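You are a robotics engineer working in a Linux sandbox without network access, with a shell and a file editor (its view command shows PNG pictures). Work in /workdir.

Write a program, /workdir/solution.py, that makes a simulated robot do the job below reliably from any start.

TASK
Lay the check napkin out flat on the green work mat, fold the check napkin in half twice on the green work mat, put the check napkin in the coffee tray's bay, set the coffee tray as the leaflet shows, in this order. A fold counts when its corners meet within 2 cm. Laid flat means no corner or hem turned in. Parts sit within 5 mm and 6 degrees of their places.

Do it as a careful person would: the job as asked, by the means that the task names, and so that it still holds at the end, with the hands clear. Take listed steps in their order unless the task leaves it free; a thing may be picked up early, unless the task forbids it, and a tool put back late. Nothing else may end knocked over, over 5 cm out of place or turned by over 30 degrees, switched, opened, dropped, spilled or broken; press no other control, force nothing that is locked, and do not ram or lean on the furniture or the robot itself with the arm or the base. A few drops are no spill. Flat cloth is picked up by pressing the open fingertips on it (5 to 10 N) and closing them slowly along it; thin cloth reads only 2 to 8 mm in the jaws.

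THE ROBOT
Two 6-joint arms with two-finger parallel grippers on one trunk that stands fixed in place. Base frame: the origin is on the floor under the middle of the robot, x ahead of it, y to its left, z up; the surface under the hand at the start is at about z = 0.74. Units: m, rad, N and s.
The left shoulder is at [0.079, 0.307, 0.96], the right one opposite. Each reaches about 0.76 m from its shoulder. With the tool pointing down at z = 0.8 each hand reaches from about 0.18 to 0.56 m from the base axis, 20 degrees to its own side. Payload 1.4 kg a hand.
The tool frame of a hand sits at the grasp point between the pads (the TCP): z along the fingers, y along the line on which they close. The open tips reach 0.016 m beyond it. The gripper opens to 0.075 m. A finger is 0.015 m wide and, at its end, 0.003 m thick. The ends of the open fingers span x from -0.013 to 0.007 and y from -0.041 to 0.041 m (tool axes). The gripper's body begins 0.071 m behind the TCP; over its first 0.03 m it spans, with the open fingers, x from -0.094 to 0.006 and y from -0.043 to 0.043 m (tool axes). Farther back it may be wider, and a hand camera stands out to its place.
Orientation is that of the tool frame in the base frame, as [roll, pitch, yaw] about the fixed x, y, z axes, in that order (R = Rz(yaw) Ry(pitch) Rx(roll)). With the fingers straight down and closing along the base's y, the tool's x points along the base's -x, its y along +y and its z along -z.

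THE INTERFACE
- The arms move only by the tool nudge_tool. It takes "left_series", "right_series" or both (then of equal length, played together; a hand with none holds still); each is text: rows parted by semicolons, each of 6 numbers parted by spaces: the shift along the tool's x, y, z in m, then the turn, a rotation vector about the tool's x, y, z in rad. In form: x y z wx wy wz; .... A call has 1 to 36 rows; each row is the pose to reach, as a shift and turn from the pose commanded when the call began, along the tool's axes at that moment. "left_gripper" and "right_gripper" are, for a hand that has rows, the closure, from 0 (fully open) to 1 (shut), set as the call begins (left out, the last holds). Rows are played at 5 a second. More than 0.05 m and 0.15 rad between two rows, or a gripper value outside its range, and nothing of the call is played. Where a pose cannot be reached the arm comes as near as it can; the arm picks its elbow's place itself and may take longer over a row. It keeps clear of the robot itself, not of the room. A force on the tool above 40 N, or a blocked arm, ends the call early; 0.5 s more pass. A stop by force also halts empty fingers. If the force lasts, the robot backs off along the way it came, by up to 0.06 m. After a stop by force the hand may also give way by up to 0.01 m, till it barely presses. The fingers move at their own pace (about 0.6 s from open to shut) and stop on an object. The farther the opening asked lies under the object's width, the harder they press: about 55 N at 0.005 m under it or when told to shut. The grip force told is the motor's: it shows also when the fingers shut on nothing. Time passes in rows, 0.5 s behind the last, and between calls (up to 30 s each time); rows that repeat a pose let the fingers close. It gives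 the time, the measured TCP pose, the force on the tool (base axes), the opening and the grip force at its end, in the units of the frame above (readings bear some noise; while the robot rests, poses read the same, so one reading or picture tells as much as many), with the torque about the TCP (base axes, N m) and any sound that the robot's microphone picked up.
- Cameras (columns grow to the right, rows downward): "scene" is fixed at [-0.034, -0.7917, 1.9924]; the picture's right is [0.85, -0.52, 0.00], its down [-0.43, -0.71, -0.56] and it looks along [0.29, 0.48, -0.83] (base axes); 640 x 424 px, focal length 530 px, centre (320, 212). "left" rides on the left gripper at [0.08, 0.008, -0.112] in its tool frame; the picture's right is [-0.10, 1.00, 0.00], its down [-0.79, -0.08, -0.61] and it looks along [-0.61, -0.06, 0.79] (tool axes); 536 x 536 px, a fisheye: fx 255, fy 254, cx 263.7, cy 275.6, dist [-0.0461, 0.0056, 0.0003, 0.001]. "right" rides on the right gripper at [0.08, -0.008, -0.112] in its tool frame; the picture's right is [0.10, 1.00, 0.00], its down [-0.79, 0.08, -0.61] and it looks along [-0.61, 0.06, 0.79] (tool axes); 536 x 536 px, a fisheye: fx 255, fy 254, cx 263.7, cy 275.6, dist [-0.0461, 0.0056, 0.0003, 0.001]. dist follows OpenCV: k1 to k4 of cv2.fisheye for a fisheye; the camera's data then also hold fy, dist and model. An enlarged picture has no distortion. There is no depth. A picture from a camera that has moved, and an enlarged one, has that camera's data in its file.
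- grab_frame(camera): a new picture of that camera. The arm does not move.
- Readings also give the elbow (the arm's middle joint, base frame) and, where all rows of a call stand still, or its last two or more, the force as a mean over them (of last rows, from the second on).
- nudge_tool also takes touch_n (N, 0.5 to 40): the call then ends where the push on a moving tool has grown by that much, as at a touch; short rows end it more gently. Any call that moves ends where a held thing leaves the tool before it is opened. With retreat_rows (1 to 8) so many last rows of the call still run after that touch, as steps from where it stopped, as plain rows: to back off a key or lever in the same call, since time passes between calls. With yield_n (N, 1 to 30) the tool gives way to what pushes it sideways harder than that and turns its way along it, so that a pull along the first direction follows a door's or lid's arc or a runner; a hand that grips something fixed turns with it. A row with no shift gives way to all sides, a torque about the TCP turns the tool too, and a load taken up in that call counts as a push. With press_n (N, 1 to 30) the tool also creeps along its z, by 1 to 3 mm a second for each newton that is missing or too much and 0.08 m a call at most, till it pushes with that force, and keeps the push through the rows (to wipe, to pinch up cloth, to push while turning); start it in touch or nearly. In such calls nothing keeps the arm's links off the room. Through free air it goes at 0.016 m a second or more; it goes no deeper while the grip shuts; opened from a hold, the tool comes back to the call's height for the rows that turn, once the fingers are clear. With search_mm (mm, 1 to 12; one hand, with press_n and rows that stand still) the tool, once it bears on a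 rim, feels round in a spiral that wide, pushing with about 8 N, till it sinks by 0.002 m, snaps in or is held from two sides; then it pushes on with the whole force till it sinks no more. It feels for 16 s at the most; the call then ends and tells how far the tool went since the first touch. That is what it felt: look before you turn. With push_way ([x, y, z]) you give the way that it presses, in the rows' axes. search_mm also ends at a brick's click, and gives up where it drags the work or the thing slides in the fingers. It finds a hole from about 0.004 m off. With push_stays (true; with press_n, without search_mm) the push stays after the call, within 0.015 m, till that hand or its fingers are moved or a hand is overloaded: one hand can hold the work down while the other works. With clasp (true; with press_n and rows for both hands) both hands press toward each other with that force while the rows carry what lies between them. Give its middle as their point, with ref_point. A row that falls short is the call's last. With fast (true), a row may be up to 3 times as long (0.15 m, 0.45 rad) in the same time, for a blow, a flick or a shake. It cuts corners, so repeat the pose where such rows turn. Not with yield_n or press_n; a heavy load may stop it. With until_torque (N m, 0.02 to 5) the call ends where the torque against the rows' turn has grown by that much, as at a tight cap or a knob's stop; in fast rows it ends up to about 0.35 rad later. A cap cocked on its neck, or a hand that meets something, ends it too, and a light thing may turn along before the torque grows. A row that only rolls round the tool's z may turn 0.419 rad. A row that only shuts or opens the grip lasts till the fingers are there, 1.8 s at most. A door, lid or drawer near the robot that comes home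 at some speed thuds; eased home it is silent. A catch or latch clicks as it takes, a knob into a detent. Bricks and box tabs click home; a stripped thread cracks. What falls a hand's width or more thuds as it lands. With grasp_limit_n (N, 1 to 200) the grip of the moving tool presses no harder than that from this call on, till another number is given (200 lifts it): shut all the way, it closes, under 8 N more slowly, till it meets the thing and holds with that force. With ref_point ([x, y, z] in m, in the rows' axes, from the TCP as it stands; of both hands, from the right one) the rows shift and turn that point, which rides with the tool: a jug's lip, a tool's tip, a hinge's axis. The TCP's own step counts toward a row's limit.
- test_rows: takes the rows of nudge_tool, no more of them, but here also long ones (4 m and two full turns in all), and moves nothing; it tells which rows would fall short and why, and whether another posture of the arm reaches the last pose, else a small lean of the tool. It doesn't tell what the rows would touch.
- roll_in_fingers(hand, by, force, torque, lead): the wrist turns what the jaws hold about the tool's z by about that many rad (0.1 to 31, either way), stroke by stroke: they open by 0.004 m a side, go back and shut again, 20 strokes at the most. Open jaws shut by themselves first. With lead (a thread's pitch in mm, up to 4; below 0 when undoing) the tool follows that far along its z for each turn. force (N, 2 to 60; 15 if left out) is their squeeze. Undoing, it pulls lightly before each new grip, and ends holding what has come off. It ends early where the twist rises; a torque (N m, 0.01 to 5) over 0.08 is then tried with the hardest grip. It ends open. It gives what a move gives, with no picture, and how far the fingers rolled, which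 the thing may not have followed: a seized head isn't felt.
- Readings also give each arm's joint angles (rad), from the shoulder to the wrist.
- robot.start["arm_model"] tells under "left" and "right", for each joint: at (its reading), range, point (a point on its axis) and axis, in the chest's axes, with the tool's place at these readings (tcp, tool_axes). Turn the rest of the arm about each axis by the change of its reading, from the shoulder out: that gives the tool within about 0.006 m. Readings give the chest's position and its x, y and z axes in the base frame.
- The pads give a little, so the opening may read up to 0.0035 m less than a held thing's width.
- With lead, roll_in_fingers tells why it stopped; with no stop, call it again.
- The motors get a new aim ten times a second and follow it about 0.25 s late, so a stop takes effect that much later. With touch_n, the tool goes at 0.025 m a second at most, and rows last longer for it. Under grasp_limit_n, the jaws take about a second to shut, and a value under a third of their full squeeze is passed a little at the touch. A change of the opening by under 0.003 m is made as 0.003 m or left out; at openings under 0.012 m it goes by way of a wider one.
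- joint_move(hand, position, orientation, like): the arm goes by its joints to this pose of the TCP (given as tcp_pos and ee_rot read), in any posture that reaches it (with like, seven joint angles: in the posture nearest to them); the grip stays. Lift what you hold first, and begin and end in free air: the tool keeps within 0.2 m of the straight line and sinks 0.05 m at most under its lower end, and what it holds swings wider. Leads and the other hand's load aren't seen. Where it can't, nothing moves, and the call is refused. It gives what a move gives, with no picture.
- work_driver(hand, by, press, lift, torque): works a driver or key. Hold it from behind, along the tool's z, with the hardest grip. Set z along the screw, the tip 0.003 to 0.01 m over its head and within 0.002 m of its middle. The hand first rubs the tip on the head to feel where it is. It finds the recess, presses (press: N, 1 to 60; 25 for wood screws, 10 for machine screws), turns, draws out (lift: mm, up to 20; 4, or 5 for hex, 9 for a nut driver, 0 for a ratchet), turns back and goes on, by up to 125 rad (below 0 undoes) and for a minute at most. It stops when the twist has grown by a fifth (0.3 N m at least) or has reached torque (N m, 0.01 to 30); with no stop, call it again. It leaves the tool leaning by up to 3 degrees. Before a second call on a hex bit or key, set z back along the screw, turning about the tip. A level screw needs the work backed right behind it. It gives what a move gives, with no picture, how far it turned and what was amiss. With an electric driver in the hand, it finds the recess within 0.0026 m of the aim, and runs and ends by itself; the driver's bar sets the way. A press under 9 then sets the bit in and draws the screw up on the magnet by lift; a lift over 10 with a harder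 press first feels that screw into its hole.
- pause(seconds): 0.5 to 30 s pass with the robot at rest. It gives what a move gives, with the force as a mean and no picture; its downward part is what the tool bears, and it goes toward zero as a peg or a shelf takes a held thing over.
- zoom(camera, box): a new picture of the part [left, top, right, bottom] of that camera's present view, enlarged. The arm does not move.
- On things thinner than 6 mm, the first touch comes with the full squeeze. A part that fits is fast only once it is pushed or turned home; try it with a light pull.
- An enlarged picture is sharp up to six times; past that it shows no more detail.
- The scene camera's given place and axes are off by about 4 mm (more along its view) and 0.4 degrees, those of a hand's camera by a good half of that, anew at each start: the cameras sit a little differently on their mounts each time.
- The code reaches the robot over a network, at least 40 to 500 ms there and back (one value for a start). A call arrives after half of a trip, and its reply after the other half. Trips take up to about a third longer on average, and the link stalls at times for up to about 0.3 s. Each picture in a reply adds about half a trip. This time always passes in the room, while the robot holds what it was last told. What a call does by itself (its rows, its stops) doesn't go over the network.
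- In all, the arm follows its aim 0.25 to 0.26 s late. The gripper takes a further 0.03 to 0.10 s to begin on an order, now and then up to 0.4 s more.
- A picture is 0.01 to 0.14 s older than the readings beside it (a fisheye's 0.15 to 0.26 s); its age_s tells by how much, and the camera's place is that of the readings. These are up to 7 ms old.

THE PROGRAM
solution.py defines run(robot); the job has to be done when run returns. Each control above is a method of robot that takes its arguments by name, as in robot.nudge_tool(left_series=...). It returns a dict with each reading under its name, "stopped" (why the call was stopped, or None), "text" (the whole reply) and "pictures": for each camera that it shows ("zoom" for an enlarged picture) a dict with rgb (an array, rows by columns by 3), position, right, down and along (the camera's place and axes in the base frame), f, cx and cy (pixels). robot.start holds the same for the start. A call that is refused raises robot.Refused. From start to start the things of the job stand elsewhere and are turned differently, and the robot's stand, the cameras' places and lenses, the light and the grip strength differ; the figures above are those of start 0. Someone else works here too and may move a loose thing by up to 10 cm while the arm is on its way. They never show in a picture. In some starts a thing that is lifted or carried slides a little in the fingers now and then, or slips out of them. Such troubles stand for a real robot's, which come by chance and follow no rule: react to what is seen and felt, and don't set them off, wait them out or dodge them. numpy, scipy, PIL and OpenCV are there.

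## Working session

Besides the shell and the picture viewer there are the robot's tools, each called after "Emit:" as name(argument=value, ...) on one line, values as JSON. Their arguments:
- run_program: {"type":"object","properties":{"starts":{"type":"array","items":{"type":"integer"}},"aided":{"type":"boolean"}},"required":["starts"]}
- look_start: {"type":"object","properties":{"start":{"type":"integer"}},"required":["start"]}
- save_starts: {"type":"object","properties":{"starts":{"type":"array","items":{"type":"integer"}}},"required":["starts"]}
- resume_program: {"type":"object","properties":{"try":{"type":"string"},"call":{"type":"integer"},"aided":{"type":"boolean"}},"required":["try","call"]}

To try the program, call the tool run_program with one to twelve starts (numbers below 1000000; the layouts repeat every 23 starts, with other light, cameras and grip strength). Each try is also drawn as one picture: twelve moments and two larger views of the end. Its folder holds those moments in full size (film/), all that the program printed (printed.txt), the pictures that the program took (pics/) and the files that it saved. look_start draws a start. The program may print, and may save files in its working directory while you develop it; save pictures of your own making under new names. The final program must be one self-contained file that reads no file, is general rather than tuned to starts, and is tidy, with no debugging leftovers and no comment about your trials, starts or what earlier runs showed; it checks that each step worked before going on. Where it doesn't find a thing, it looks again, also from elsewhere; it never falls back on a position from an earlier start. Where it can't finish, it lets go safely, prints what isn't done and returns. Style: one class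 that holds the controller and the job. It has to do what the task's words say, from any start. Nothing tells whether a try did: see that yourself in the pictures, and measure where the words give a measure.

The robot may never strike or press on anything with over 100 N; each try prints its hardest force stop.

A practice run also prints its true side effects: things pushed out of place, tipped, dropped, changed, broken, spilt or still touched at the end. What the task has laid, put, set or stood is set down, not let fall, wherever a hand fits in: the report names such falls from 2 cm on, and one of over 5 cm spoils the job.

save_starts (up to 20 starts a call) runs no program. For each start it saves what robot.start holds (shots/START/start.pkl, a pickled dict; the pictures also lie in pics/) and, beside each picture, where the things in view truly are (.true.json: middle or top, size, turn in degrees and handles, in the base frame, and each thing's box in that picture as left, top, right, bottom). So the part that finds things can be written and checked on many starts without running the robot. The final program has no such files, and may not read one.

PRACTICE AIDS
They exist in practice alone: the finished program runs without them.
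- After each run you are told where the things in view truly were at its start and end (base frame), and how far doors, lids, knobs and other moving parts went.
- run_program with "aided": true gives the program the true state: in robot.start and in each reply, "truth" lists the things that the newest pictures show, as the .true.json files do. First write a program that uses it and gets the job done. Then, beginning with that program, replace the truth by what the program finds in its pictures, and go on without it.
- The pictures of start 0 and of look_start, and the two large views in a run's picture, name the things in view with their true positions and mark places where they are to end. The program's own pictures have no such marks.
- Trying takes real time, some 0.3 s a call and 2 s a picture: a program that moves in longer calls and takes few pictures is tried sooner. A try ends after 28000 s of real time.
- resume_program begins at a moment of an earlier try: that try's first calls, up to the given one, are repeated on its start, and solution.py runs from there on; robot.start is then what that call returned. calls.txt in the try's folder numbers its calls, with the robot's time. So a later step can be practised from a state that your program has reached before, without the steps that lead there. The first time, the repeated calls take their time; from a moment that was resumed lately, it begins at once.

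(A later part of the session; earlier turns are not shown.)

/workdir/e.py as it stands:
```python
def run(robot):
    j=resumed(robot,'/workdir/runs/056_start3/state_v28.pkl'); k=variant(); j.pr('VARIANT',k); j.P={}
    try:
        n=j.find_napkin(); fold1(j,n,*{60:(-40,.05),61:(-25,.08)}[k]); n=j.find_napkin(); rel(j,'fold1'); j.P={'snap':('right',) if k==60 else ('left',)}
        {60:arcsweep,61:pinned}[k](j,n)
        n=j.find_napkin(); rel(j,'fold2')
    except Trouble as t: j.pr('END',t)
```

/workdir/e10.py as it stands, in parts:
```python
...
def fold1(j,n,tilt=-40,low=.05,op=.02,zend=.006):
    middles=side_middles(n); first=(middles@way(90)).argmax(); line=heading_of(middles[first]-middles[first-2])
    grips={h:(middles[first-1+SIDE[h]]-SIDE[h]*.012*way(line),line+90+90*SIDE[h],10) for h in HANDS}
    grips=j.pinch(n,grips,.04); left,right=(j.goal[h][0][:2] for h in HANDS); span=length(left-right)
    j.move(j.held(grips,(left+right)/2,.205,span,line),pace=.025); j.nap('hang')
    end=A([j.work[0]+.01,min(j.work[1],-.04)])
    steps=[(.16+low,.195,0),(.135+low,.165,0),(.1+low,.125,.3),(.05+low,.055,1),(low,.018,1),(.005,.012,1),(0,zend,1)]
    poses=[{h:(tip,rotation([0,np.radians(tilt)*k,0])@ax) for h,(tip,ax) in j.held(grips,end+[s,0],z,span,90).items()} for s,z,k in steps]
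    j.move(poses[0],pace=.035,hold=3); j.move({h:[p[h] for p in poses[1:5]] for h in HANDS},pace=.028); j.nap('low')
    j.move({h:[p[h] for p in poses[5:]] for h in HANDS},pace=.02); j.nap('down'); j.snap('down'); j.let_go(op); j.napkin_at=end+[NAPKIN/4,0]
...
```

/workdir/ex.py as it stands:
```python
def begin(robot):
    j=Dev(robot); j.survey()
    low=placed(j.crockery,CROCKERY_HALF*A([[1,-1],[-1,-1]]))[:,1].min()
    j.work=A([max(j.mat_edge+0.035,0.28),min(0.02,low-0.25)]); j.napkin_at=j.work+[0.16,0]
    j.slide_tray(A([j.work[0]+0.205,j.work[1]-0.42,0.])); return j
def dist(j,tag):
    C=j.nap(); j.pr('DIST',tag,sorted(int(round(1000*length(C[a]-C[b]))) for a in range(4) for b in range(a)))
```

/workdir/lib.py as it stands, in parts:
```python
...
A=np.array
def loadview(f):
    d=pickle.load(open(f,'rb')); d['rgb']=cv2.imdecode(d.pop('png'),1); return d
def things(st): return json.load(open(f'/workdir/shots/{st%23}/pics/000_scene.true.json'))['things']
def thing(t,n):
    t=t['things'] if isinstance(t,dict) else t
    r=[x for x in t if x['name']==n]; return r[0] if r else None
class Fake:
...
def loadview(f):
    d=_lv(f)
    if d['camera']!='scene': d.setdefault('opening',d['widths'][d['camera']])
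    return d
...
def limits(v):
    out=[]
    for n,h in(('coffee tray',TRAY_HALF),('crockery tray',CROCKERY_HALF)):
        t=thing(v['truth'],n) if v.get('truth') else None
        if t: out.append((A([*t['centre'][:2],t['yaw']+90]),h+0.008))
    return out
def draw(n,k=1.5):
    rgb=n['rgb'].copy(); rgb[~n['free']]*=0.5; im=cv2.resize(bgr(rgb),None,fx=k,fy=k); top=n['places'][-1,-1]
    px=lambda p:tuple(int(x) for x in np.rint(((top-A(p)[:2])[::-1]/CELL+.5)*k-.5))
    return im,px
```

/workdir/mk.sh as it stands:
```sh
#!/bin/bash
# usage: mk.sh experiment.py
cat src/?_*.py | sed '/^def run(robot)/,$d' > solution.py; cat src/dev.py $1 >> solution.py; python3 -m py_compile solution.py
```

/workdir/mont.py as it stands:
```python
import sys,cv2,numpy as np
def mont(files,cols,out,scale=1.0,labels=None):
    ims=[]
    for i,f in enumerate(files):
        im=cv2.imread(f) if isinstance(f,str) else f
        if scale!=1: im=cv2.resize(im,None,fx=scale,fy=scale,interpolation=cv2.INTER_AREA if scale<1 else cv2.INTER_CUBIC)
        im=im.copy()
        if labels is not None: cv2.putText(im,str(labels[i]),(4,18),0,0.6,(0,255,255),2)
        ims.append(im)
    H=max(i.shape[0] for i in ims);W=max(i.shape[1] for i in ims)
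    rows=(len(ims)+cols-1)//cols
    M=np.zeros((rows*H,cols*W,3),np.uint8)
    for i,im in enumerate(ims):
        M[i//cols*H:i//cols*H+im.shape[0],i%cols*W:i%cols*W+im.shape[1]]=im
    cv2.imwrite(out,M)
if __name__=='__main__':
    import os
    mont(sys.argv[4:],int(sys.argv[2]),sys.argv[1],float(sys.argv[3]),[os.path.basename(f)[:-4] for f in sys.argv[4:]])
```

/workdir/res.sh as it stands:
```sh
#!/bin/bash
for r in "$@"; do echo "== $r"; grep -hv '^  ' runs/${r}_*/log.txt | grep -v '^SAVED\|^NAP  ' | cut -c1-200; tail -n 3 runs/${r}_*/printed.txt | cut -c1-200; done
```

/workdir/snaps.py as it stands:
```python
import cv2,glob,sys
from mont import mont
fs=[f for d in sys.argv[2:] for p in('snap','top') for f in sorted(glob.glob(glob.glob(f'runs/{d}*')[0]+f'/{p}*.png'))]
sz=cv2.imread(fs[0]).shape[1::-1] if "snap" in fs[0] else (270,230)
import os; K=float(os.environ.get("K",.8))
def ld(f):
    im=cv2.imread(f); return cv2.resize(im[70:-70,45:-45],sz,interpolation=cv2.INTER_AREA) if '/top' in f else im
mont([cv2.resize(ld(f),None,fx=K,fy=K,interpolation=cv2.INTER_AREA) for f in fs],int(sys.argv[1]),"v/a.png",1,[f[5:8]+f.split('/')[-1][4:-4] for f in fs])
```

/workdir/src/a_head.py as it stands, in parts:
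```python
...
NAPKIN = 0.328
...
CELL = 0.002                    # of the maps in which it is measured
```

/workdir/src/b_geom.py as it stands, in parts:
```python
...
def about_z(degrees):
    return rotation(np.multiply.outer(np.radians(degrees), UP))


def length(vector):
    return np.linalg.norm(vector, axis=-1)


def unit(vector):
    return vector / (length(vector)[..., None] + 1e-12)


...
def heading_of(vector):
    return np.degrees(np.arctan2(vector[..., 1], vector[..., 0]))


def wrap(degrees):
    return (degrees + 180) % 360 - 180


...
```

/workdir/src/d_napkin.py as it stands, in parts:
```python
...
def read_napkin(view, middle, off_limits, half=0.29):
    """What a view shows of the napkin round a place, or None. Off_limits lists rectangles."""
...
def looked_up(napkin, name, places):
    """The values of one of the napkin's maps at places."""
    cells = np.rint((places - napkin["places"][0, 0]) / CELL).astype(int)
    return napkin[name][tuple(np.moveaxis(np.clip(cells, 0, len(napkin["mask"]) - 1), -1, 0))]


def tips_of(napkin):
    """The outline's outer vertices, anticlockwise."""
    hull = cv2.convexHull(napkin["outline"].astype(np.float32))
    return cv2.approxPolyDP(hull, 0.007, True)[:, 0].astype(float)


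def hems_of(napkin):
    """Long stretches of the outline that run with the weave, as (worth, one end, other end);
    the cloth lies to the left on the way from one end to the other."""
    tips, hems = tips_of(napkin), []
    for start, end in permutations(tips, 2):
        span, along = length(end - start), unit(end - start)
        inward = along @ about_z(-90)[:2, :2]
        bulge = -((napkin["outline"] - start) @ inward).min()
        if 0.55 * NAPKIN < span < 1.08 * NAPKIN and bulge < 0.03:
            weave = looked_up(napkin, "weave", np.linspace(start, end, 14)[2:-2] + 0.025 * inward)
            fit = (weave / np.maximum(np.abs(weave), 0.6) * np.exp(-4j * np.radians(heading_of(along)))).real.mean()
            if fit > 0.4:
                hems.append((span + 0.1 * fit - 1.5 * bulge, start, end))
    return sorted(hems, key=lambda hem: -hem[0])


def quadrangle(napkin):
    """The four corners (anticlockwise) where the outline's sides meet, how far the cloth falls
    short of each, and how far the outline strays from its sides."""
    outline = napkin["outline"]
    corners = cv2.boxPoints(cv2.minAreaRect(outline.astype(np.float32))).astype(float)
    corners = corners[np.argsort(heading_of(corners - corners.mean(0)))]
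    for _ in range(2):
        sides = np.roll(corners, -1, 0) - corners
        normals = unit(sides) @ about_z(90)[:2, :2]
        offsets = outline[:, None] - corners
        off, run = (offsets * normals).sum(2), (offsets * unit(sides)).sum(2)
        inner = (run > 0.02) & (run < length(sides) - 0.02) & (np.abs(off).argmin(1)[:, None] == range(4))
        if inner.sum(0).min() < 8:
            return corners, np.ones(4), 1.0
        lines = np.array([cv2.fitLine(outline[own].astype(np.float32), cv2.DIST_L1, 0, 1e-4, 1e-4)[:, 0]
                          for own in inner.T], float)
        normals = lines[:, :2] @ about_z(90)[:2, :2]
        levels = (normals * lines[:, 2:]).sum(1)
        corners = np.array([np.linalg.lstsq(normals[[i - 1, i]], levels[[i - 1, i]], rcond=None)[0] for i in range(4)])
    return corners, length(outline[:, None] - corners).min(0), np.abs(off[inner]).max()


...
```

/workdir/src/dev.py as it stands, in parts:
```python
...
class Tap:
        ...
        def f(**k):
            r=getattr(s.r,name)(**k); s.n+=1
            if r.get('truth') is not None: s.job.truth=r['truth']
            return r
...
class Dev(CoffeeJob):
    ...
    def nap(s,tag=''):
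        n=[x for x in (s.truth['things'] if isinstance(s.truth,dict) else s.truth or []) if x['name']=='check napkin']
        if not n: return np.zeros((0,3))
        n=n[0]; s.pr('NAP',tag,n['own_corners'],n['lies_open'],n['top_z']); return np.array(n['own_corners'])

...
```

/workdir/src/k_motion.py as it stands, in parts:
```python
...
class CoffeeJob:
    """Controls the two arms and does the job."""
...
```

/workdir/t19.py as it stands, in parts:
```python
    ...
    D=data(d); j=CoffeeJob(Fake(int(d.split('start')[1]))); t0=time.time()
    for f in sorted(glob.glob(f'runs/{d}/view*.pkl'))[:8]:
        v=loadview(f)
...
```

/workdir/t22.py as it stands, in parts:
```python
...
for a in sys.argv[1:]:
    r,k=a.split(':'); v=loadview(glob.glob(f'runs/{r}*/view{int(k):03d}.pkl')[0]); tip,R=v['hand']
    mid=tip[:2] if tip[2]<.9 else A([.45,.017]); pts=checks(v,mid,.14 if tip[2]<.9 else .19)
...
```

```bash
cd /workdir; ./res.sh 060 061; K=0.9 python3 snaps.py 7 060 061
```

```text
== 060
VARIANT 60
NAP look [[0.601, 0.181, 0.745], [0.603, -0.146, 0.746], [0.285, -0.158, 0.741], [0.278, 0.173, 0.746]] 0.94 0.752
SHIFT left [-0.0045 -0.008 ] 0.9763047
SHIFT right [-0.0002 -0.001 ] 0.98051804
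W [0.0019, 0.0019]
NAP hang [[0.461, 0.18, 0.796], [0.446, -0.147, 0.789], [0.444, -0.155, 0.791], [0.443, 0.174, 0.793]] 0.09 0.958
NAP low [[0.481, 0.125, 0.745], [0.454, -0.197, 0.74], [0.451, -0.207, 0.741], [0.467, 0.122, 0.741]] 0.44 0.767
END a pose is out of reach
== 061
VARIANT 61
NAP look [[0.601, 0.181, 0.745], [0.603, -0.146, 0.746], [0.285, -0.158, 0.741], [0.278, 0.173, 0.746]] 0.94 0.752
SHIFT left [-0.0041 -0.0091] 0.9746762
SHIFT right [-0.0012  0.    ] 0.98361474
W [0.0019, 0.0019]
NAP hang [[0.453, 0.181, 0.793], [0.446, -0.148, 0.792], [0.445, -0.157, 0.795], [0.439, 0.172, 0.789]] 0.09 0.957
NAP low [[0.467, 0.131, 0.741], [0.469, -0.198, 0.741], [0.466, -0.207, 0.742], [0.466, 0.125, 0.741]] 0.42 0.771
NAP down [[0.391, 0.132, 0.741], [0.389, -0.199, 0.741], [0.386, -0.207, 0.744], [0.391, 0.126, 0.741]] 0.41 0.756
NAP look [[0.391, 0.132, 0.741], [0.389, -0.199, 0.741], [0.386, -0.207, 0.743], [0.391, 0.126, 0.741]] 0.42 0.753
REL fold1 [[0, 6, 0], [3, 8, -2], [-2, -331, 0], [-5, -333, 2]]
DIST fold1 [6, 9, 325, 331, 333, 339]
SHIFT right [ 0.0016 -0.002 ] 0.9837077
W [0.0031]
NAP down [[0.391, 0.131, 0.741], [0.439, 0.042, 0.762], [0.403, 0.078, 0.759], [0.39, 0.125, 0.741]] 0.22 0.781
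NAP free [[0.391, 0.131, 0.741], [0.444, 0.057, 0.78], [0.405, 0.071, 0.754], [0.39, 0.125, 0.741]] 0.22 0.783
NAP swept [[0.391, 0.131, 0.741], [0.412, 0.124, 0.759], [0.411, 0.114, 0.766], [0.391, 0.125, 0.741]] 0.23 0.766
NAP look [[0.391, 0.131, 0.741], [0.412, 0.124, 0.759], [0.411, 0.115, 0.766], [0.391, 0.125, 0.741]] 0.23 0.766
REL fold2 [[0, 6, 0], [1, 9, -7], [21, -7, 18], [20, -10, 25]]
DIST fold2 [6, 11, 28, 29, 34, 36]
```

View /workdir/v/a.png

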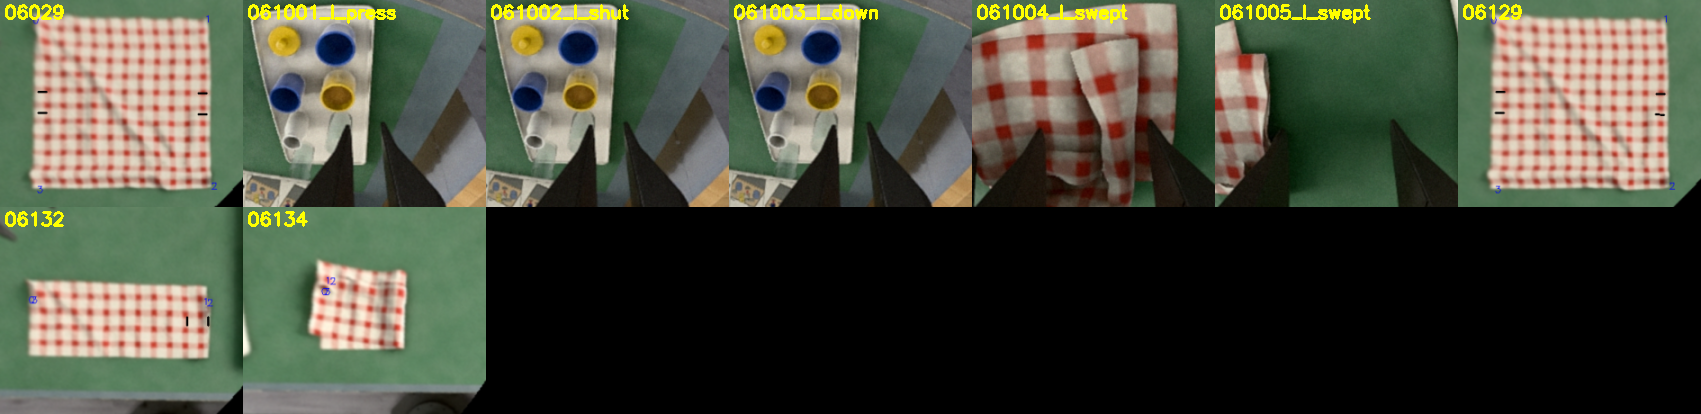

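```bash
cd /workdir; python3 - <<'EOF'
s=open('ex4.py').read()
s=s.replace("steps=[(.16+low,.195,0),(.135+low,.165,0),(.1+low,.125,.3),(.05+low,.055,1),(low,.018,1),(.005,.012,1),(0,zend,1)]","steps=[(.225+low,.19,0),(.195+low,.16,0),(.13+low,.115,.3),(.055+low,.055,1),(low,.018,1),(.005,.012,1),(0,zend,1)]")
open('ex4.py','w').write(s)
s=open('e.py').read()
s=s.replace("{60:(-40,.05),61:(-25,.08)}","{62:(-25,.03),63:(-25,.05)}").replace("k==60","k==62").replace("{60:arcsweep,61:pinned}","{62:arcsweep,63:pinned}")
open('e.py','w').write(s)
EOF
cat ex.py ex4.py e.py > e10.py; ./mk.sh e10.py
```

```text
(no output)
```

Emit:
resume_program(try="056_start3", call=175, aided=true)

```text
start 3: the program ran to its end; ended at 384 s after 52 calls; force stops 0; side effects: none; picture: runs/062_start3/film.png
truly, at the start (base frame, m): check napkin middle [0.425, 0.035, 0.762], its own corners [[0.462, 0.161, 0.741], [0.439, 0.046, 0.74], [0.321, -0.051, 0.747], [0.468, 0.016, 0.775]], 21% lying open; green work mat top [0.47, 0.05, 0.74], turned 0.0 degrees; coffee tray's bay top [0.346, -0.141, 0.746], turned -94.0 degrees; coffee tray middle [0.441, -0.147, 0.75], turned -94.0 degrees; blue coffee beaker middle [0.29, 0.402, 0.771], turned -78.0 degrees; blue coffee beaker middle [0.391, 0.337, 0.771], turned -78.0 degrees; cream pourer middle [0.474, 0.356, 0.778], turned -78.0 degrees; small tumbler middle [0.456, 0.439, 0.782], turned -78.0 degrees; small tumbler middle [0.557, 0.374, 0.782], turned -78.0 degrees; yellow sugar pot middle [0.373, 0.42, 0.77], turned -78.0 degrees; sugar pot lid middle [0.308, 0.319, 0.759], turned -78.0 degrees; crockery tray middle [0.423, 0.388, 0.746], turned -78.0 degrees
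truly, at the end (base frame, m): check napkin middle [0.371, 0.053, 0.744], its own corners [[0.447, 0.131, 0.746], [0.465, 0.12, 0.741], [0.454, 0.126, 0.745], [0.449, 0.125, 0.741]], 26% lying open; green work mat top [0.47, 0.05, 0.74], turned 0.0 degrees; coffee tray middle [0.477, -0.409, 0.75], turned -89.0 degrees; blue coffee beaker middle [0.29, 0.402, 0.771], turned -78.0 degrees; blue coffee beaker middle [0.391, 0.337, 0.771], turned -78.0 degrees; cream pourer middle [0.474, 0.356, 0.778], turned -78.0 degrees; small tumbler middle [0.456, 0.439, 0.782], turned -78.0 degrees; small tumbler middle [0.557, 0.374, 0.782], turned -78.0 degrees; yellow sugar pot middle [0.373, 0.42, 0.77], turned -78.0 degrees; sugar pot lid middle [0.308, 0.319, 0.759], turned -78.0 degrees; crockery tray middle [0.423, 0.388, 0.746], turned -78.0 degrees
```

Emit:
resume_program(try="056_start3", call=175, aided=true)

```text
start 3: the program ran to its end; ended at 400 s after 62 calls; force stops 0; side effects: none; picture: runs/063_start3/film.png
truly, at the start (base frame, m): check napkin middle [0.425, 0.035, 0.762], its own corners [[0.462, 0.161, 0.741], [0.439, 0.046, 0.74], [0.321, -0.051, 0.747], [0.468, 0.016, 0.775]], 21% lying open; green work mat top [0.47, 0.05, 0.74], turned 0.0 degrees; coffee tray's bay top [0.346, -0.141, 0.746], turned -94.0 degrees; coffee tray middle [0.441, -0.147, 0.75], turned -94.0 degrees; blue coffee beaker middle [0.29, 0.402, 0.771], turned -78.0 degrees; blue coffee beaker middle [0.391, 0.337, 0.771], turned -78.0 degrees; cream pourer middle [0.474, 0.356, 0.778], turned -78.0 degrees; small tumbler middle [0.456, 0.439, 0.782], turned -78.0 degrees; small tumbler middle [0.557, 0.374, 0.782], turned -78.0 degrees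; yellow sugar pot middle [0.373, 0.42, 0.77], turned -78.0 degrees; sugar pot lid middle [0.308, 0.319, 0.759], turned -78.0 degrees; crockery tray middle [0.423, 0.388, 0.746], turned -78.0 degrees
truly, at the end (base frame, m): check napkin middle [0.373, 0.089, 0.745], its own corners [[0.45, 0.162, 0.744], [0.464, 0.16, 0.741], [0.448, 0.175, 0.745], [0.451, 0.152, 0.741]], 26% lying open; green work mat top [0.47, 0.05, 0.74], turned 0.0 degrees; coffee tray middle [0.477, -0.409, 0.75], turned -89.0 degrees; blue coffee beaker middle [0.29, 0.402, 0.771], turned -78.0 degrees; blue coffee beaker middle [0.391, 0.337, 0.771], turned -78.0 degrees; cream pourer middle [0.474, 0.356, 0.778], turned -78.0 degrees; small tumbler middle [0.456, 0.439, 0.782], turned -78.0 degrees; small tumbler middle [0.557, 0.374, 0.782], turned -78.0 degrees; yellow sugar pot middle [0.373, 0.42, 0.77], turned -78.0 degrees; sugar pot lid middle [0.308, 0.319, 0.759], turned -78.0 degrees; crockery tray middle [0.423, 0.388, 0.746], turned -78.0 degrees
```

```bash
cd /workdir; ./res.sh 062 063; rm runs/063*/snap00[123]*; K=0.9 python3 snaps.py 7 062 063
```

```text
== 062
VARIANT 62
NAP look [[0.601, 0.181, 0.745], [0.603, -0.146, 0.746], [0.285, -0.158, 0.741], [0.278, 0.173, 0.746]] 0.94 0.752
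SHIFT left [-0.0037 -0.008 ] 0.97735065
SHIFT right [-0.0004 -0.002 ] 0.98466927
W [0.0019, 0.0019]
NAP hang [[0.461, 0.181, 0.797], [0.447, -0.147, 0.791], [0.446, -0.156, 0.793], [0.443, 0.174, 0.793]] 0.09 0.959
NAP low [[0.469, 0.131, 0.749], [0.474, -0.2, 0.741], [0.469, -0.205, 0.741], [0.473, 0.124, 0.741]] 0.49 0.765
NAP down [[0.441, 0.131, 0.749], [0.445, -0.201, 0.741], [0.441, -0.206, 0.741], [0.446, 0.125, 0.741]] 0.5 0.754
NAP look [[0.442, 0.131, 0.749], [0.445, -0.201, 0.741], [0.441, -0.206, 0.741], [0.446, 0.125, 0.741]] 0.51 0.752
REL fold1 [[-4, 6, 8], [4, 5, 0], [3, -332, -8], [-5, -331, 0]]
DIST fold1 [6, 11, 326, 331, 332, 337]
SHIFT right [-0.0002 -0.002 ] 0.9870545
W [0.0031]
NAP down [[0.44, 0.128, 0.748], [0.44, 0.047, 0.776], [0.423, 0.04, 0.749], [0.446, 0.123, 0.741]] 0.25 0.776
NAP look [[0.447, 0.131, 0.746], [0.465, 0.12, 0.741], [0.454, 0.126, 0.745], [0.449, 0.125, 0.741]] 0.26 0.759
REL fold2 [[-2, 6, 5], [11, -6, -4], [18, -11, -5], [5, 1, 4]]
DIST fold2 [6, 8, 9, 13, 17, 22]
== 063
VARIANT 63
NAP look [[0.601, 0.181, 0.745], [0.603, -0.146, 0.746], [0.285, -0.158, 0.741], [0.278, 0.173, 0.746]] 0.94 0.752
SHIFT left [-0.0038 -0.0088] 0.9744798
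SHIFT right [-0.0007 -0.002 ] 0.98380333
W [0.0019, 0.0019]
NAP hang [[0.46, 0.182, 0.796], [0.447, -0.146, 0.79], [0.445, -0.156, 0.793], [0.444, 0.174, 0.792]] 0.09 0.958
NAP low [[0.491, 0.132, 0.748], [0.494, -0.197, 0.746], [0.488, -0.208, 0.742], [0.488, 0.126, 0.741]] 0.49 0.769
NAP down [[0.443, 0.131, 0.749], [0.443, -0.199, 0.748], [0.441, -0.209, 0.744], [0.446, 0.123, 0.741]] 0.5 0.755
NAP look [[0.443, 0.13, 0.749], [0.444, -0.199, 0.747], [0.441, -0.209, 0.743], [0.445, 0.123, 0.741]] 0.51 0.751
REL fold1 [[-2, 7, 8], [3, 10, 4], [1, -329, -2], [-4, -332, 2]]
DIST fold1 [11, 11, 322, 329, 332, 339]
SHIFT right [ 0.0007 -0.002 ] 0.9871655
SLIP
W [0.0024]
NAP down [[0.443, 0.129, 0.751], [0.436, 0.045, 0.774], [0.421, 0.037, 0.747], [0.446, 0.122, 0.741]] 0.25 0.775
NAP free [[0.443, 0.13, 0.75], [0.443, 0.042, 0.765], [0.425, 0.03, 0.747], [0.446, 0.122, 0.741]] 0.25 0.771
NAP swept [[0.45, 0.162, 0.744], [0.462, 0.159, 0.752], [0.437, 0.152, 0.782], [0.451, 0.152, 0.741]] 0.25 0.782
NAP look [[0.45, 0.162, 0.744], [0.464, 0.16, 0.741], [0.448, 0.175, 0.745], [0.451, 0.152, 0.741]] 0.26 0.761
REL fold2 [[-1, 10, 3], [16, -15, -4], [14, -2, -3], [-3, 23, 4]]
DIST fold2 [10, 13, 14, 15, 22, 24]
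```

View /workdir/v/a.png

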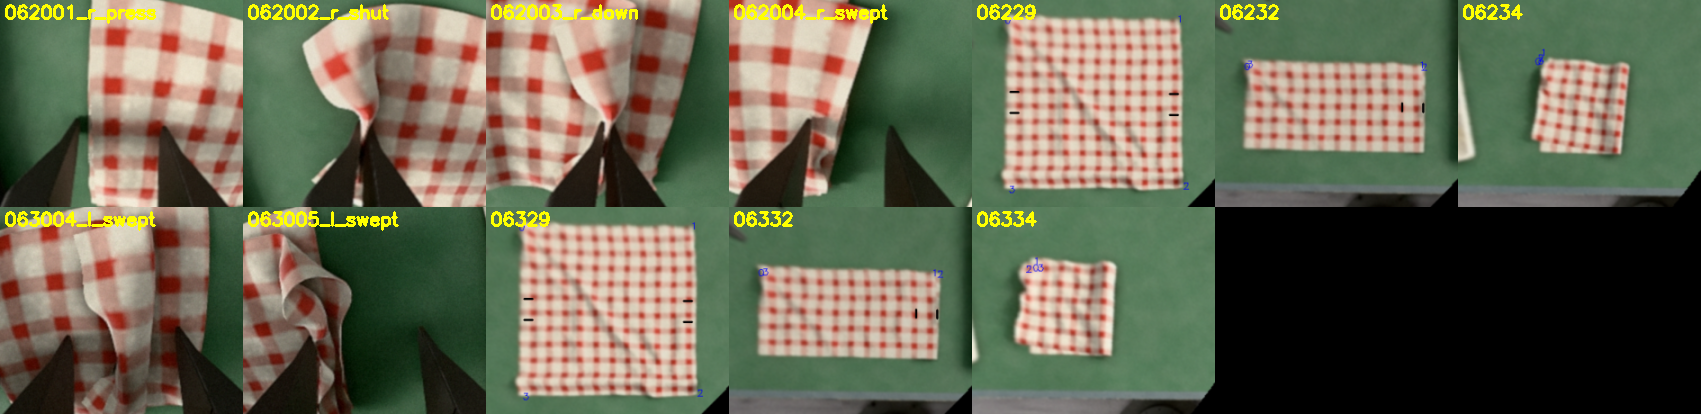

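```bash
cd /workdir; grep -h 'plan\|FAILED\|TROUBLE\|^QUAD\|^W \|^SPAN' runs/056_start3/log.txt | cut -c1-260; grep SAVED runs/062*/log.txt; python3 - <<'EOF'
import cv2,glob
from mont import mont
fs=sorted(glob.glob('runs/056_start3/top0[012]*.png'))[:7]
mont([cv2.imread(f) for f in fs],4,'v/a.png',1,[f[-10:] for f in fs])
EOF
```

```text
QUAD area 0.27 [[0.342, -0.183], [0.458, -0.096], [0.499, 0.096], [0.409, 0.198]] short [0.048 0.007 0.003 0.023] stray 0.021 sides [0.387 0.145 0.197 0.135] skew 0.022
  plan -115 -0.171 {'left': array([0.426 , 0.1757]), 'right': array([ 0.396 , -0.1523])} [(50, array([0.427, 0.156]), -87, 0), (50, array([ 0.391, -0.133]), 104, 0)]
  plan -119 -0.178 {'left': array([0.448 , 0.1657]), 'right': array([ 0.396 , -0.1523])} [(50, array([0.439, 0.148]), -117, 0), (50, array([ 0.391, -0.133]), 104, 0)]
  plan -124 -0.188 {'left': array([0.402 , 0.1597]), 'right': array([ 0.396 , -0.1523])} [(50, array([0.415, 0.145]), -48, 0), (50, array([ 0.391, -0.133]), 104, 0)]
  plan -125 -0.191 {'left': array([0.426 , 0.1757]), 'right': array([ 0.336 , -0.1203])} [(50, array([0.427, 0.156]), -87, 0), (50, array([ 0.356, -0.117]), 11, 0)]
  plan -126 -0.193 {'left': array([0.448 , 0.1657]), 'right': array([ 0.336 , -0.1203])} [(50, array([0.439, 0.148]), -117, 0), (50, array([ 0.356, -0.117]), 11, 0)]
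  plan -136 -0.212 {'left': array([0.402 , 0.1597]), 'right': array([ 0.336 , -0.1203])} [(50, array([0.415, 0.145]), -48, 0), (50, array([ 0.356, -0.117]), 11, 0)]
W [0.0022, 0.0022]
SPAN 0.36122891619016256 0.3587866749618708
QUAD area 0.51 [[0.274, -0.211], [0.43, -0.085], [0.514, 0.041], [0.291, 0.227]] short [0.037 0.001 0.002 0.006] stray 0.021 sides [0.438 0.201 0.151 0.29 ] skew 0.007
  plan -60 -0.078 {'left': array([0.302 , 0.2277]), 'right': array([ 0.314 , -0.1943])} [(19, array([0.308, 0.192]), 19, 0), (50, array([ 0.312, -0.174]), 96, 0)]
  plan -66 -0.091 {'left': array([0.29  , 0.2137]), 'right': array([ 0.314 , -0.1943])} [(19, array([0.308, 0.192]), 19, 0), (50, array([ 0.312, -0.174]), 96, 0)]
  plan -73 -0.105 {'left': array([0.302 , 0.2277]), 'right': array([ 0.282 , -0.1663])} [(19, array([0.308, 0.192]), 19, 0), (50, array([ 0.297, -0.153]), 41, 0)]
W [0.0017, 0.0029]
SPAN 0.3600000000000001 0.3600328137681519
QUAD area 0.50 [[0.282, -0.178], [0.423, -0.102], [0.519, 0.024], [0.3, 0.239]] short [0.01  0.003 0.003 0.016] stray 0.019 sides [0.417 0.16  0.158 0.307] skew -0.051
  plan 155 0.33 {'left': array([0.336 , 0.2257]), 'right': array([0.52  , 0.0317])} [(7, array([0.324, 0.18 ]), -66, 0), (27, array([0.494, 0.022]), -38, 35)]
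  plan 142 0.316 {'left': array([0.52  , 0.0317]), 'right': array([ 0.296 , -0.1823])} [(3, array([0.494, 0.04 ]), -128, 0), (50, array([ 0.301, -0.163]), 75, 0)]
TROUBLE an arm fell short [('left hand out of reach, approached as far as the arm can', 'row 13 (row 13: the arm would meet the other arm; short by 0.025 m and 0.122 rad)'), ('right hand out of reach, approached as far as the arm can', 'row 13 (row 13: the arm
FAILED an arm fell short
QUAD area 0.50 [[0.283, -0.18], [0.424, -0.099], [0.517, 0.022], [0.301, 0.244]] short [0.013 0.002 0.002 0.019] stray 0.020 sides [0.424 0.163 0.153 0.31 ] skew -0.054
  plan -64 -0.088 {'left': array([0.3377, 0.2285]), 'right': array([ 0.2997, -0.1815])} [(17, array([0.332, 0.196]), 24, 0), (50, array([ 0.304, -0.162]), 79, 0)]
  plan -69 -0.102 {'left': array([0.2977, 0.2165]), 'right': array([ 0.2997, -0.1815])} [(8, array([0.324, 0.182]), -65, 0), (50, array([ 0.304, -0.162]), 79, 0)]
  plan -71 -0.124 {'left': array([0.3377, 0.2285]), 'right': array([ 0.2817, -0.1435])} [(17, array([0.332, 0.196]), 24, 0), (13, array([ 0.308, -0.138]), -58, 0)]
W [0.0019, 0.0029]
SPAN 0.3600000000000001 0.35102099045061647
QUAD area 0.49 [[0.284, -0.181], [0.439, -0.097], [0.534, 0.029], [0.304, 0.2]] short [0.01  0.003 0.01  0.008] stray 0.029 sides [0.382 0.177 0.158 0.286] skew 0.001
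  plan 157 0.36 {'left': array([0.298 , 0.2237]), 'right': array([0.526 , 0.0237])} [(50, array([0.303, 0.204]), -76, 0), (25, array([0.5  , 0.012]), -39, 35)]
  plan 154 0.34 {'left': array([0.526 , 0.0237]), 'right': array([ 0.302 , -0.1843])} [(3, array([0.5 , 0.03]), -129, 0), (50, array([ 0.306, -0.165]), 77, 0)]
  plan 141 0.327 {'left': array([0.286 , 0.2117]), 'right': array([0.526 , 0.0237])} [(50, array([0.299, 0.197]), -48, 0), (25, array([0.5  , 0.012]), -39, 35)]
W [0.0024, 0.0019]
SPAN 0.31272987644423966 0.2967170472992019
QUAD area 0.63 [[0.285, -0.114], [0.602, -0.142], [0.583, 0.151], [0.312, 0.037]] short [0.008 0.008 0.001 0.001] stray 0.036 sides [0.153 0.318 0.293 0.294] skew 0.058
  plan 168 0.394 {'left': array([0.604 , 0.1797]), 'right': array([ 0.6   , -0.1343])} [(72, array([0.591, 0.164]), 49, 25), (26, array([ 0.574, -0.12 ]), 93, 35)]
W [0.0019, 0.0022]
SPAN 0.3024402216343588 0.294348857243975
QUAD area 0.91 [[0.325, -0.201], [0.617, -0.152], [0.581, 0.16], [0.281, 0.127]] short [0.008 0.002 0.006 0.009] stray 0.011 sides [0.331 0.297 0.313 0.301] skew 0.006
  plan 205 0.411 {'left': array([0.29  , 0.1257]), 'right': array([ 0.334 , -0.2003])} [(1, array([0.314, 0.116]), -84, 0), (2, array([ 0.354, -0.182]), 103, 0)]
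W [0.0019, 0.0019]
SPAN 0.31500000000000006 0.30384974567290374
QUAD area 1.00 [[0.282, -0.15], [0.601, -0.15], [0.608, 0.178], [0.282, 0.185]] short [0.002 0.005 0.002 0.002] stray 0.006 sides [0.335 0.319 0.329 0.326] skew 0.001
W [0.0019, 0.0019]
SPAN 0.29189460987659266 0.291439610273196
W [0.0026]
W [0.0036]
SAVED v29 call 177 clock 306.8
SAVED v32 call 201 clock 345.4
SAVED v34 call 227 clock 383.6
```

View /workdir/v/a.png

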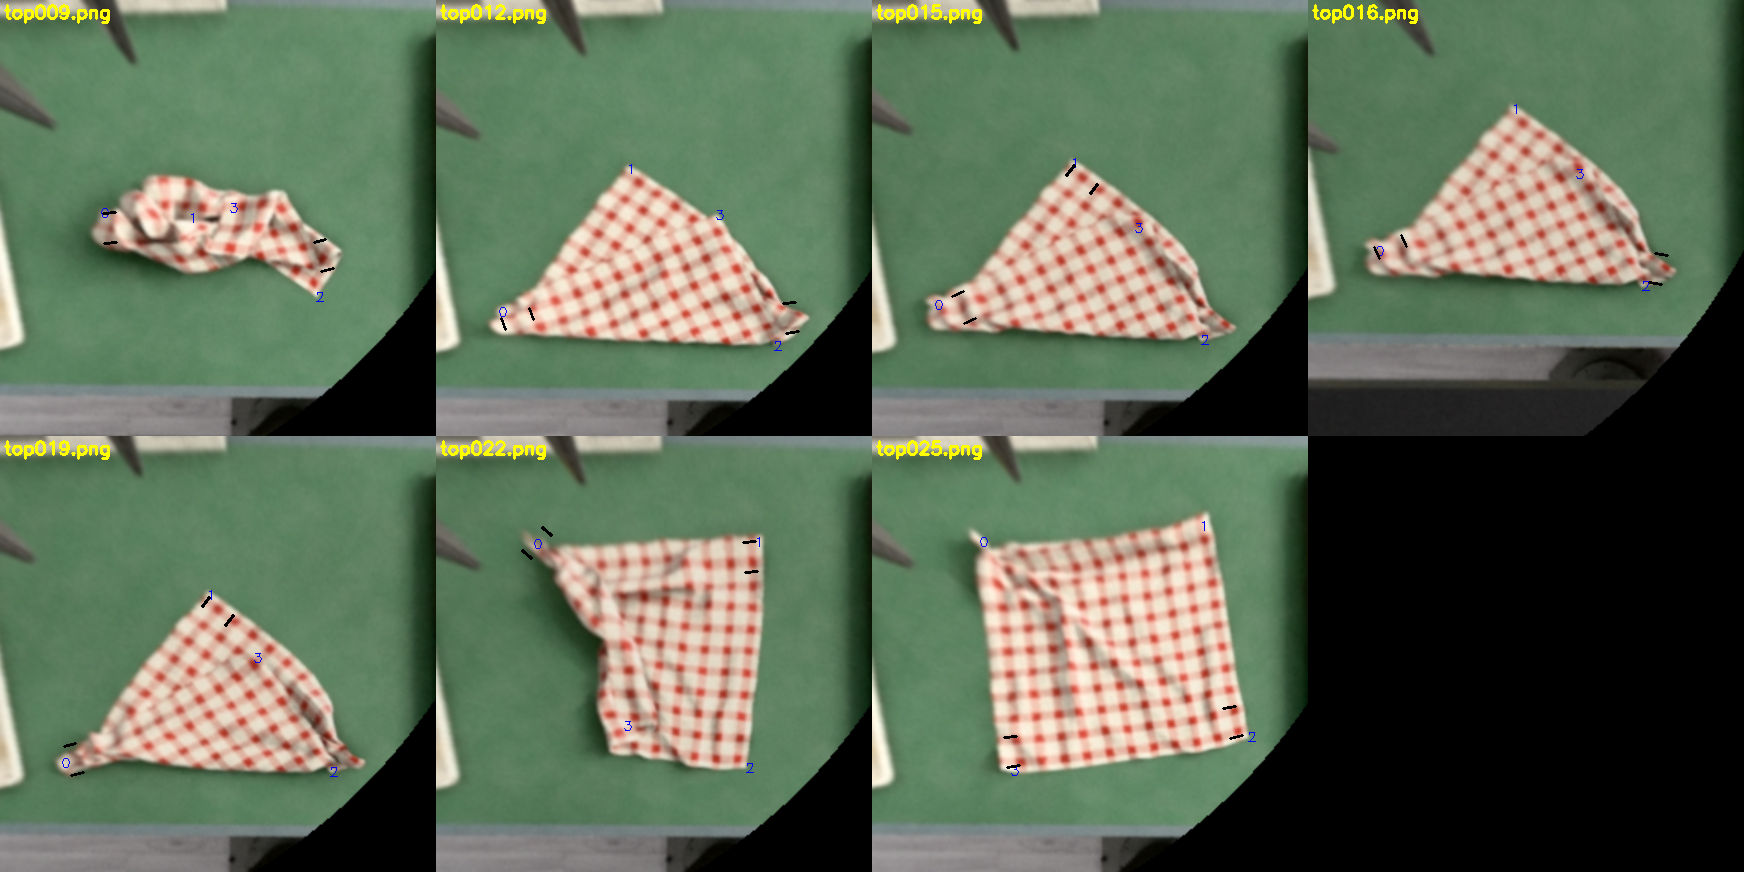

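```bash
cd /workdir && python3 - <<'EOF'
import re
s=open('src/d_napkin.py').read()
a=s.index('def hems_of'); b=s.index('def quadrangle')
s=s[:a]+'''def hems_of(napkin):
    """Stretches of the outline along which the cloth lies flat with its weave running that way,
    as (worth, one end, other end); the cloth lies to the left on the way from end to end."""
    hems = []
    for start, end in permutations(tips_of(napkin), 2):
        span, along = length(end - start), unit(end - start)
        inward = along @ about_z(-90)[:2, :2]
        if not 0.4 * NAPKIN < span < 1.15 * NAPKIN or ((start - napkin["outline"]) @ inward).max() > 0.025:
            continue
        line = np.linspace(start, end, int(span / 0.006))
        depths = np.arange(-0.026, 0.04, CELL)
        edge = line + depths[looked_up(napkin, "mask", line[:, None] + depths[:, None] * inward).argmax(1), None] * inward
        weave = looked_up(napkin, "weave", edge + 0.022 * inward)
        fit = (weave / np.maximum(np.abs(weave), 0.6) * np.exp(-4j * np.radians(heading_of(along)))).real
        sums = np.r_[0, np.cumsum(fit - 0.55 - 20 * np.maximum(length(edge - line) - 0.008, 0))]
        first, last = np.unravel_index(np.triu(sums - sums[:, None]).argmax(), (len(sums), len(sums)))
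        if last - first > 20:
            ends = (start if first < 4 else edge[first + 2], end if last > len(line) - 4 else edge[last - 3])
            hems.append((length(ends[1] - ends[0]) * (0.3 + 0.7 * fit[first:last].mean()), *ends))
    return sorted(hems, key=lambda hem: -hem[0])


'''+s[b:]
open('src/d_napkin.py','w').write(s)
EOF
cat > t23.py <<'EOF'
from lib import *
import sys
ims=[];names=[]
for r in sys.argv[1:]:
    for f in sorted(glob.glob(glob.glob(f'runs/{r}*')[0]+'/view*.pkl')):
        v=loadview(f)
        if v.get('by')!='find_napkin' or not v.get('truth'): continue
        t=thing(v['truth'],'check napkin')
        if not t or not .3<t['lies_open']<.96: continue
        n=read_napkin(v,A(t['centre'][:2]),limits(v),.25)
        if not n: continue
        im,px=draw(n,1.1); seen=[]
        for w,a,b in hems_of(n):
            if any(abs(wrap(heading_of(b-a)-h))<25 for h in seen): continue
            seen.append(heading_of(b-a)); cv2.line(im,px(a),px(b),(255,0,0),2); cv2.putText(im,'%d'%(w*1000),px((a+b)/2),0,.5,(0,0,0),2)
        for i,c in enumerate(t['own_corners']): cv2.putText(im,str(i),px(c),0,.4,(0,255,255),1)
        ims.append(im); names.append(r+':'+f[-7:-4])
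print(len(ims)); mont(ims[:30],6,'v/a.png',1,names[:30])
EOF
ls -d runs/01[2-9]* runs/02[0-2]* | tr '\n' ' '; python3 t23.py 056 016_start0 017 018 019 020 021
```

```text
runs/012_start19 runs/013_start19 runs/014_start19 runs/015_start19 runs/016_start0 runs/016_start11 runs/016_start12 runs/016_start14 runs/016_start19 runs/017_start0 runs/017_start11 runs/017_start14 runs/017_start6 runs/018_start11 runs/019_start0 runs/019_start14 runs/019_start3 runs/019_start6 runs/020_start19 runs/021_start19 runs/022_start19 25
```

View /workdir/v/a.png

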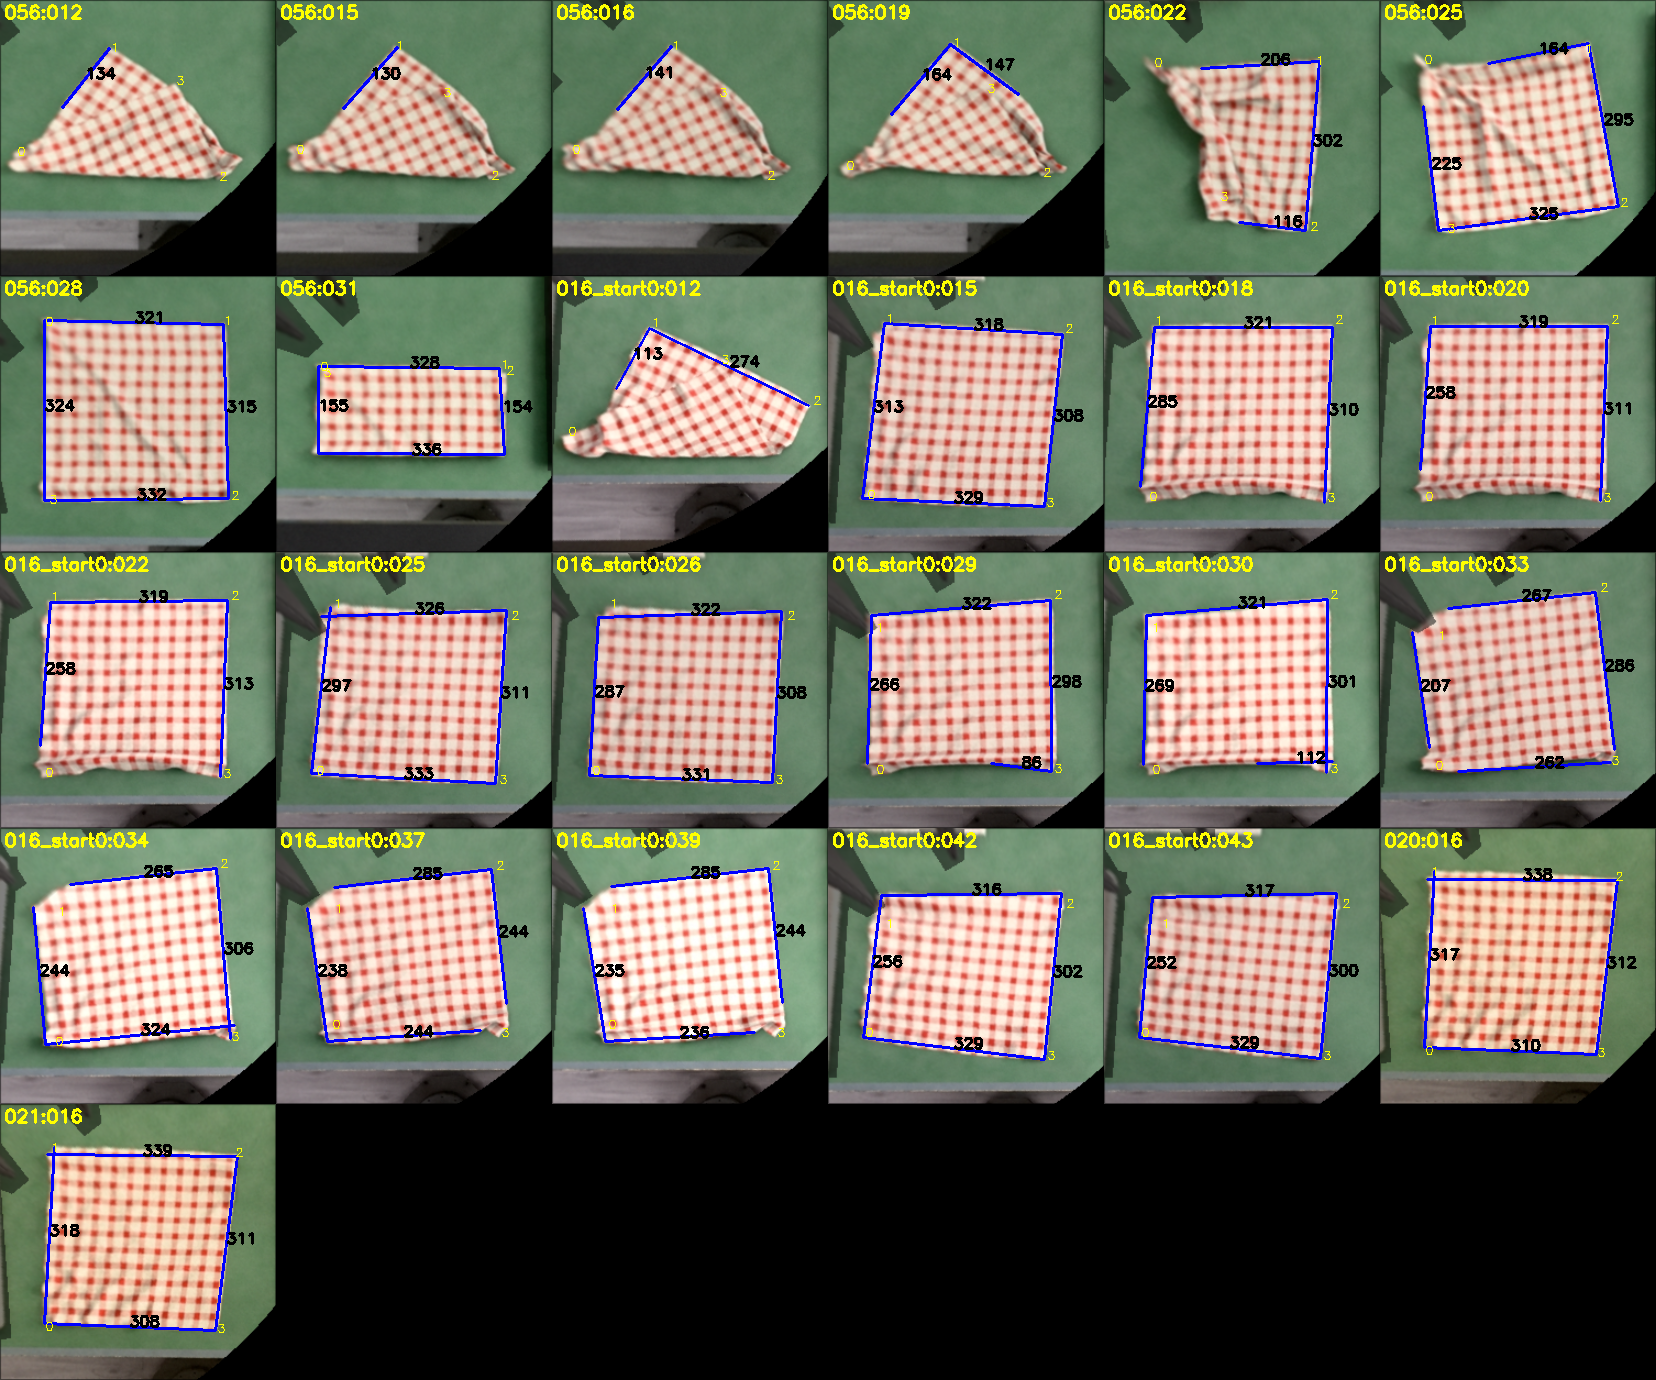

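```bash
cd /workdir && python3 - <<'EOF'
from lib import *
j=CoffeeJob(Fake(3)); arm=j.arms['left']
print((arm['point']-arm['tcp'])@arm['axes']); print(arm['axis']@arm['axes']); print(arm['low'],arm['high'])
for st in range(0,23,1):
    t=things(st); print(st,[x['name'] for x in t if 'leaf' in x['name'] or 'stand' in x['name']],end=' ')
print(things(3)[0].keys()); print(thing(things(3),'check napkin'))
ims=[cv2.imread(f'runs/056_start3/film/{n}') for n in('06_149s.png','09_283s.png')]
cv2.imwrite('v/a.png',np.hstack(ims)); print(ims[0].shape)
EOF
```

```text
[[ 0.2844  0.1057  0.0437]
 [ 0.2652  0.0994  0.003 ]
 [ 0.196   0.0769 -0.2508]
 [-0.044  -0.0002 -0.2403]
 [-0.0817 -0.0121 -0.1663]
 [-0.044  -0.     -0.131 ]]
[[ 0.0064  0.0035  1.    ]
 [-0.3055  0.9522 -0.0014]
 [-0.3055  0.9522 -0.0014]
 [-0.3055  0.9522 -0.0014]
 [-0.9522 -0.3055  0.0001]
 [ 0.     -0.     -1.    ]]
[-2.4831 -1.4359  0.4849 -1.4359  0.1349 -1.9995] [2.9194 1.9595 2.9543 1.4659 3.0067 1.9995]
0 [] 1 [] 2 [] 3 [] 4 [] 5 [] 6 [] 7 [] 8 [] 9 [] 10 [] 11 [] 12 [] 13 [] 14 [] 15 [] 16 [] 17 [] 18 [] 19 [] 20 [] 21 [] 22 [] dict_keys(['name', 'centre', 'corners', 'top_z', 'own_corners', 'lies_open', 'box'])
{'name': 'check napkin', 'centre': [0.425, 0.035, 0.762], 'corners': [[0.412, 0.161, 0.747], [0.321, -0.051, 0.747], [0.38, -0.106, 0.747], [0.462, 0.161, 0.741]], 'top_z': 0.805, 'own_corners': [[0.462, 0.161, 0.741], [0.439, 0.046, 0.74], [0.321, -0.051, 0.747], [0.468, 0.016, 0.775]], 'lies_open': 0.21, 'box': [324, 179, 435, 254]}
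(400, 640, 3)
```

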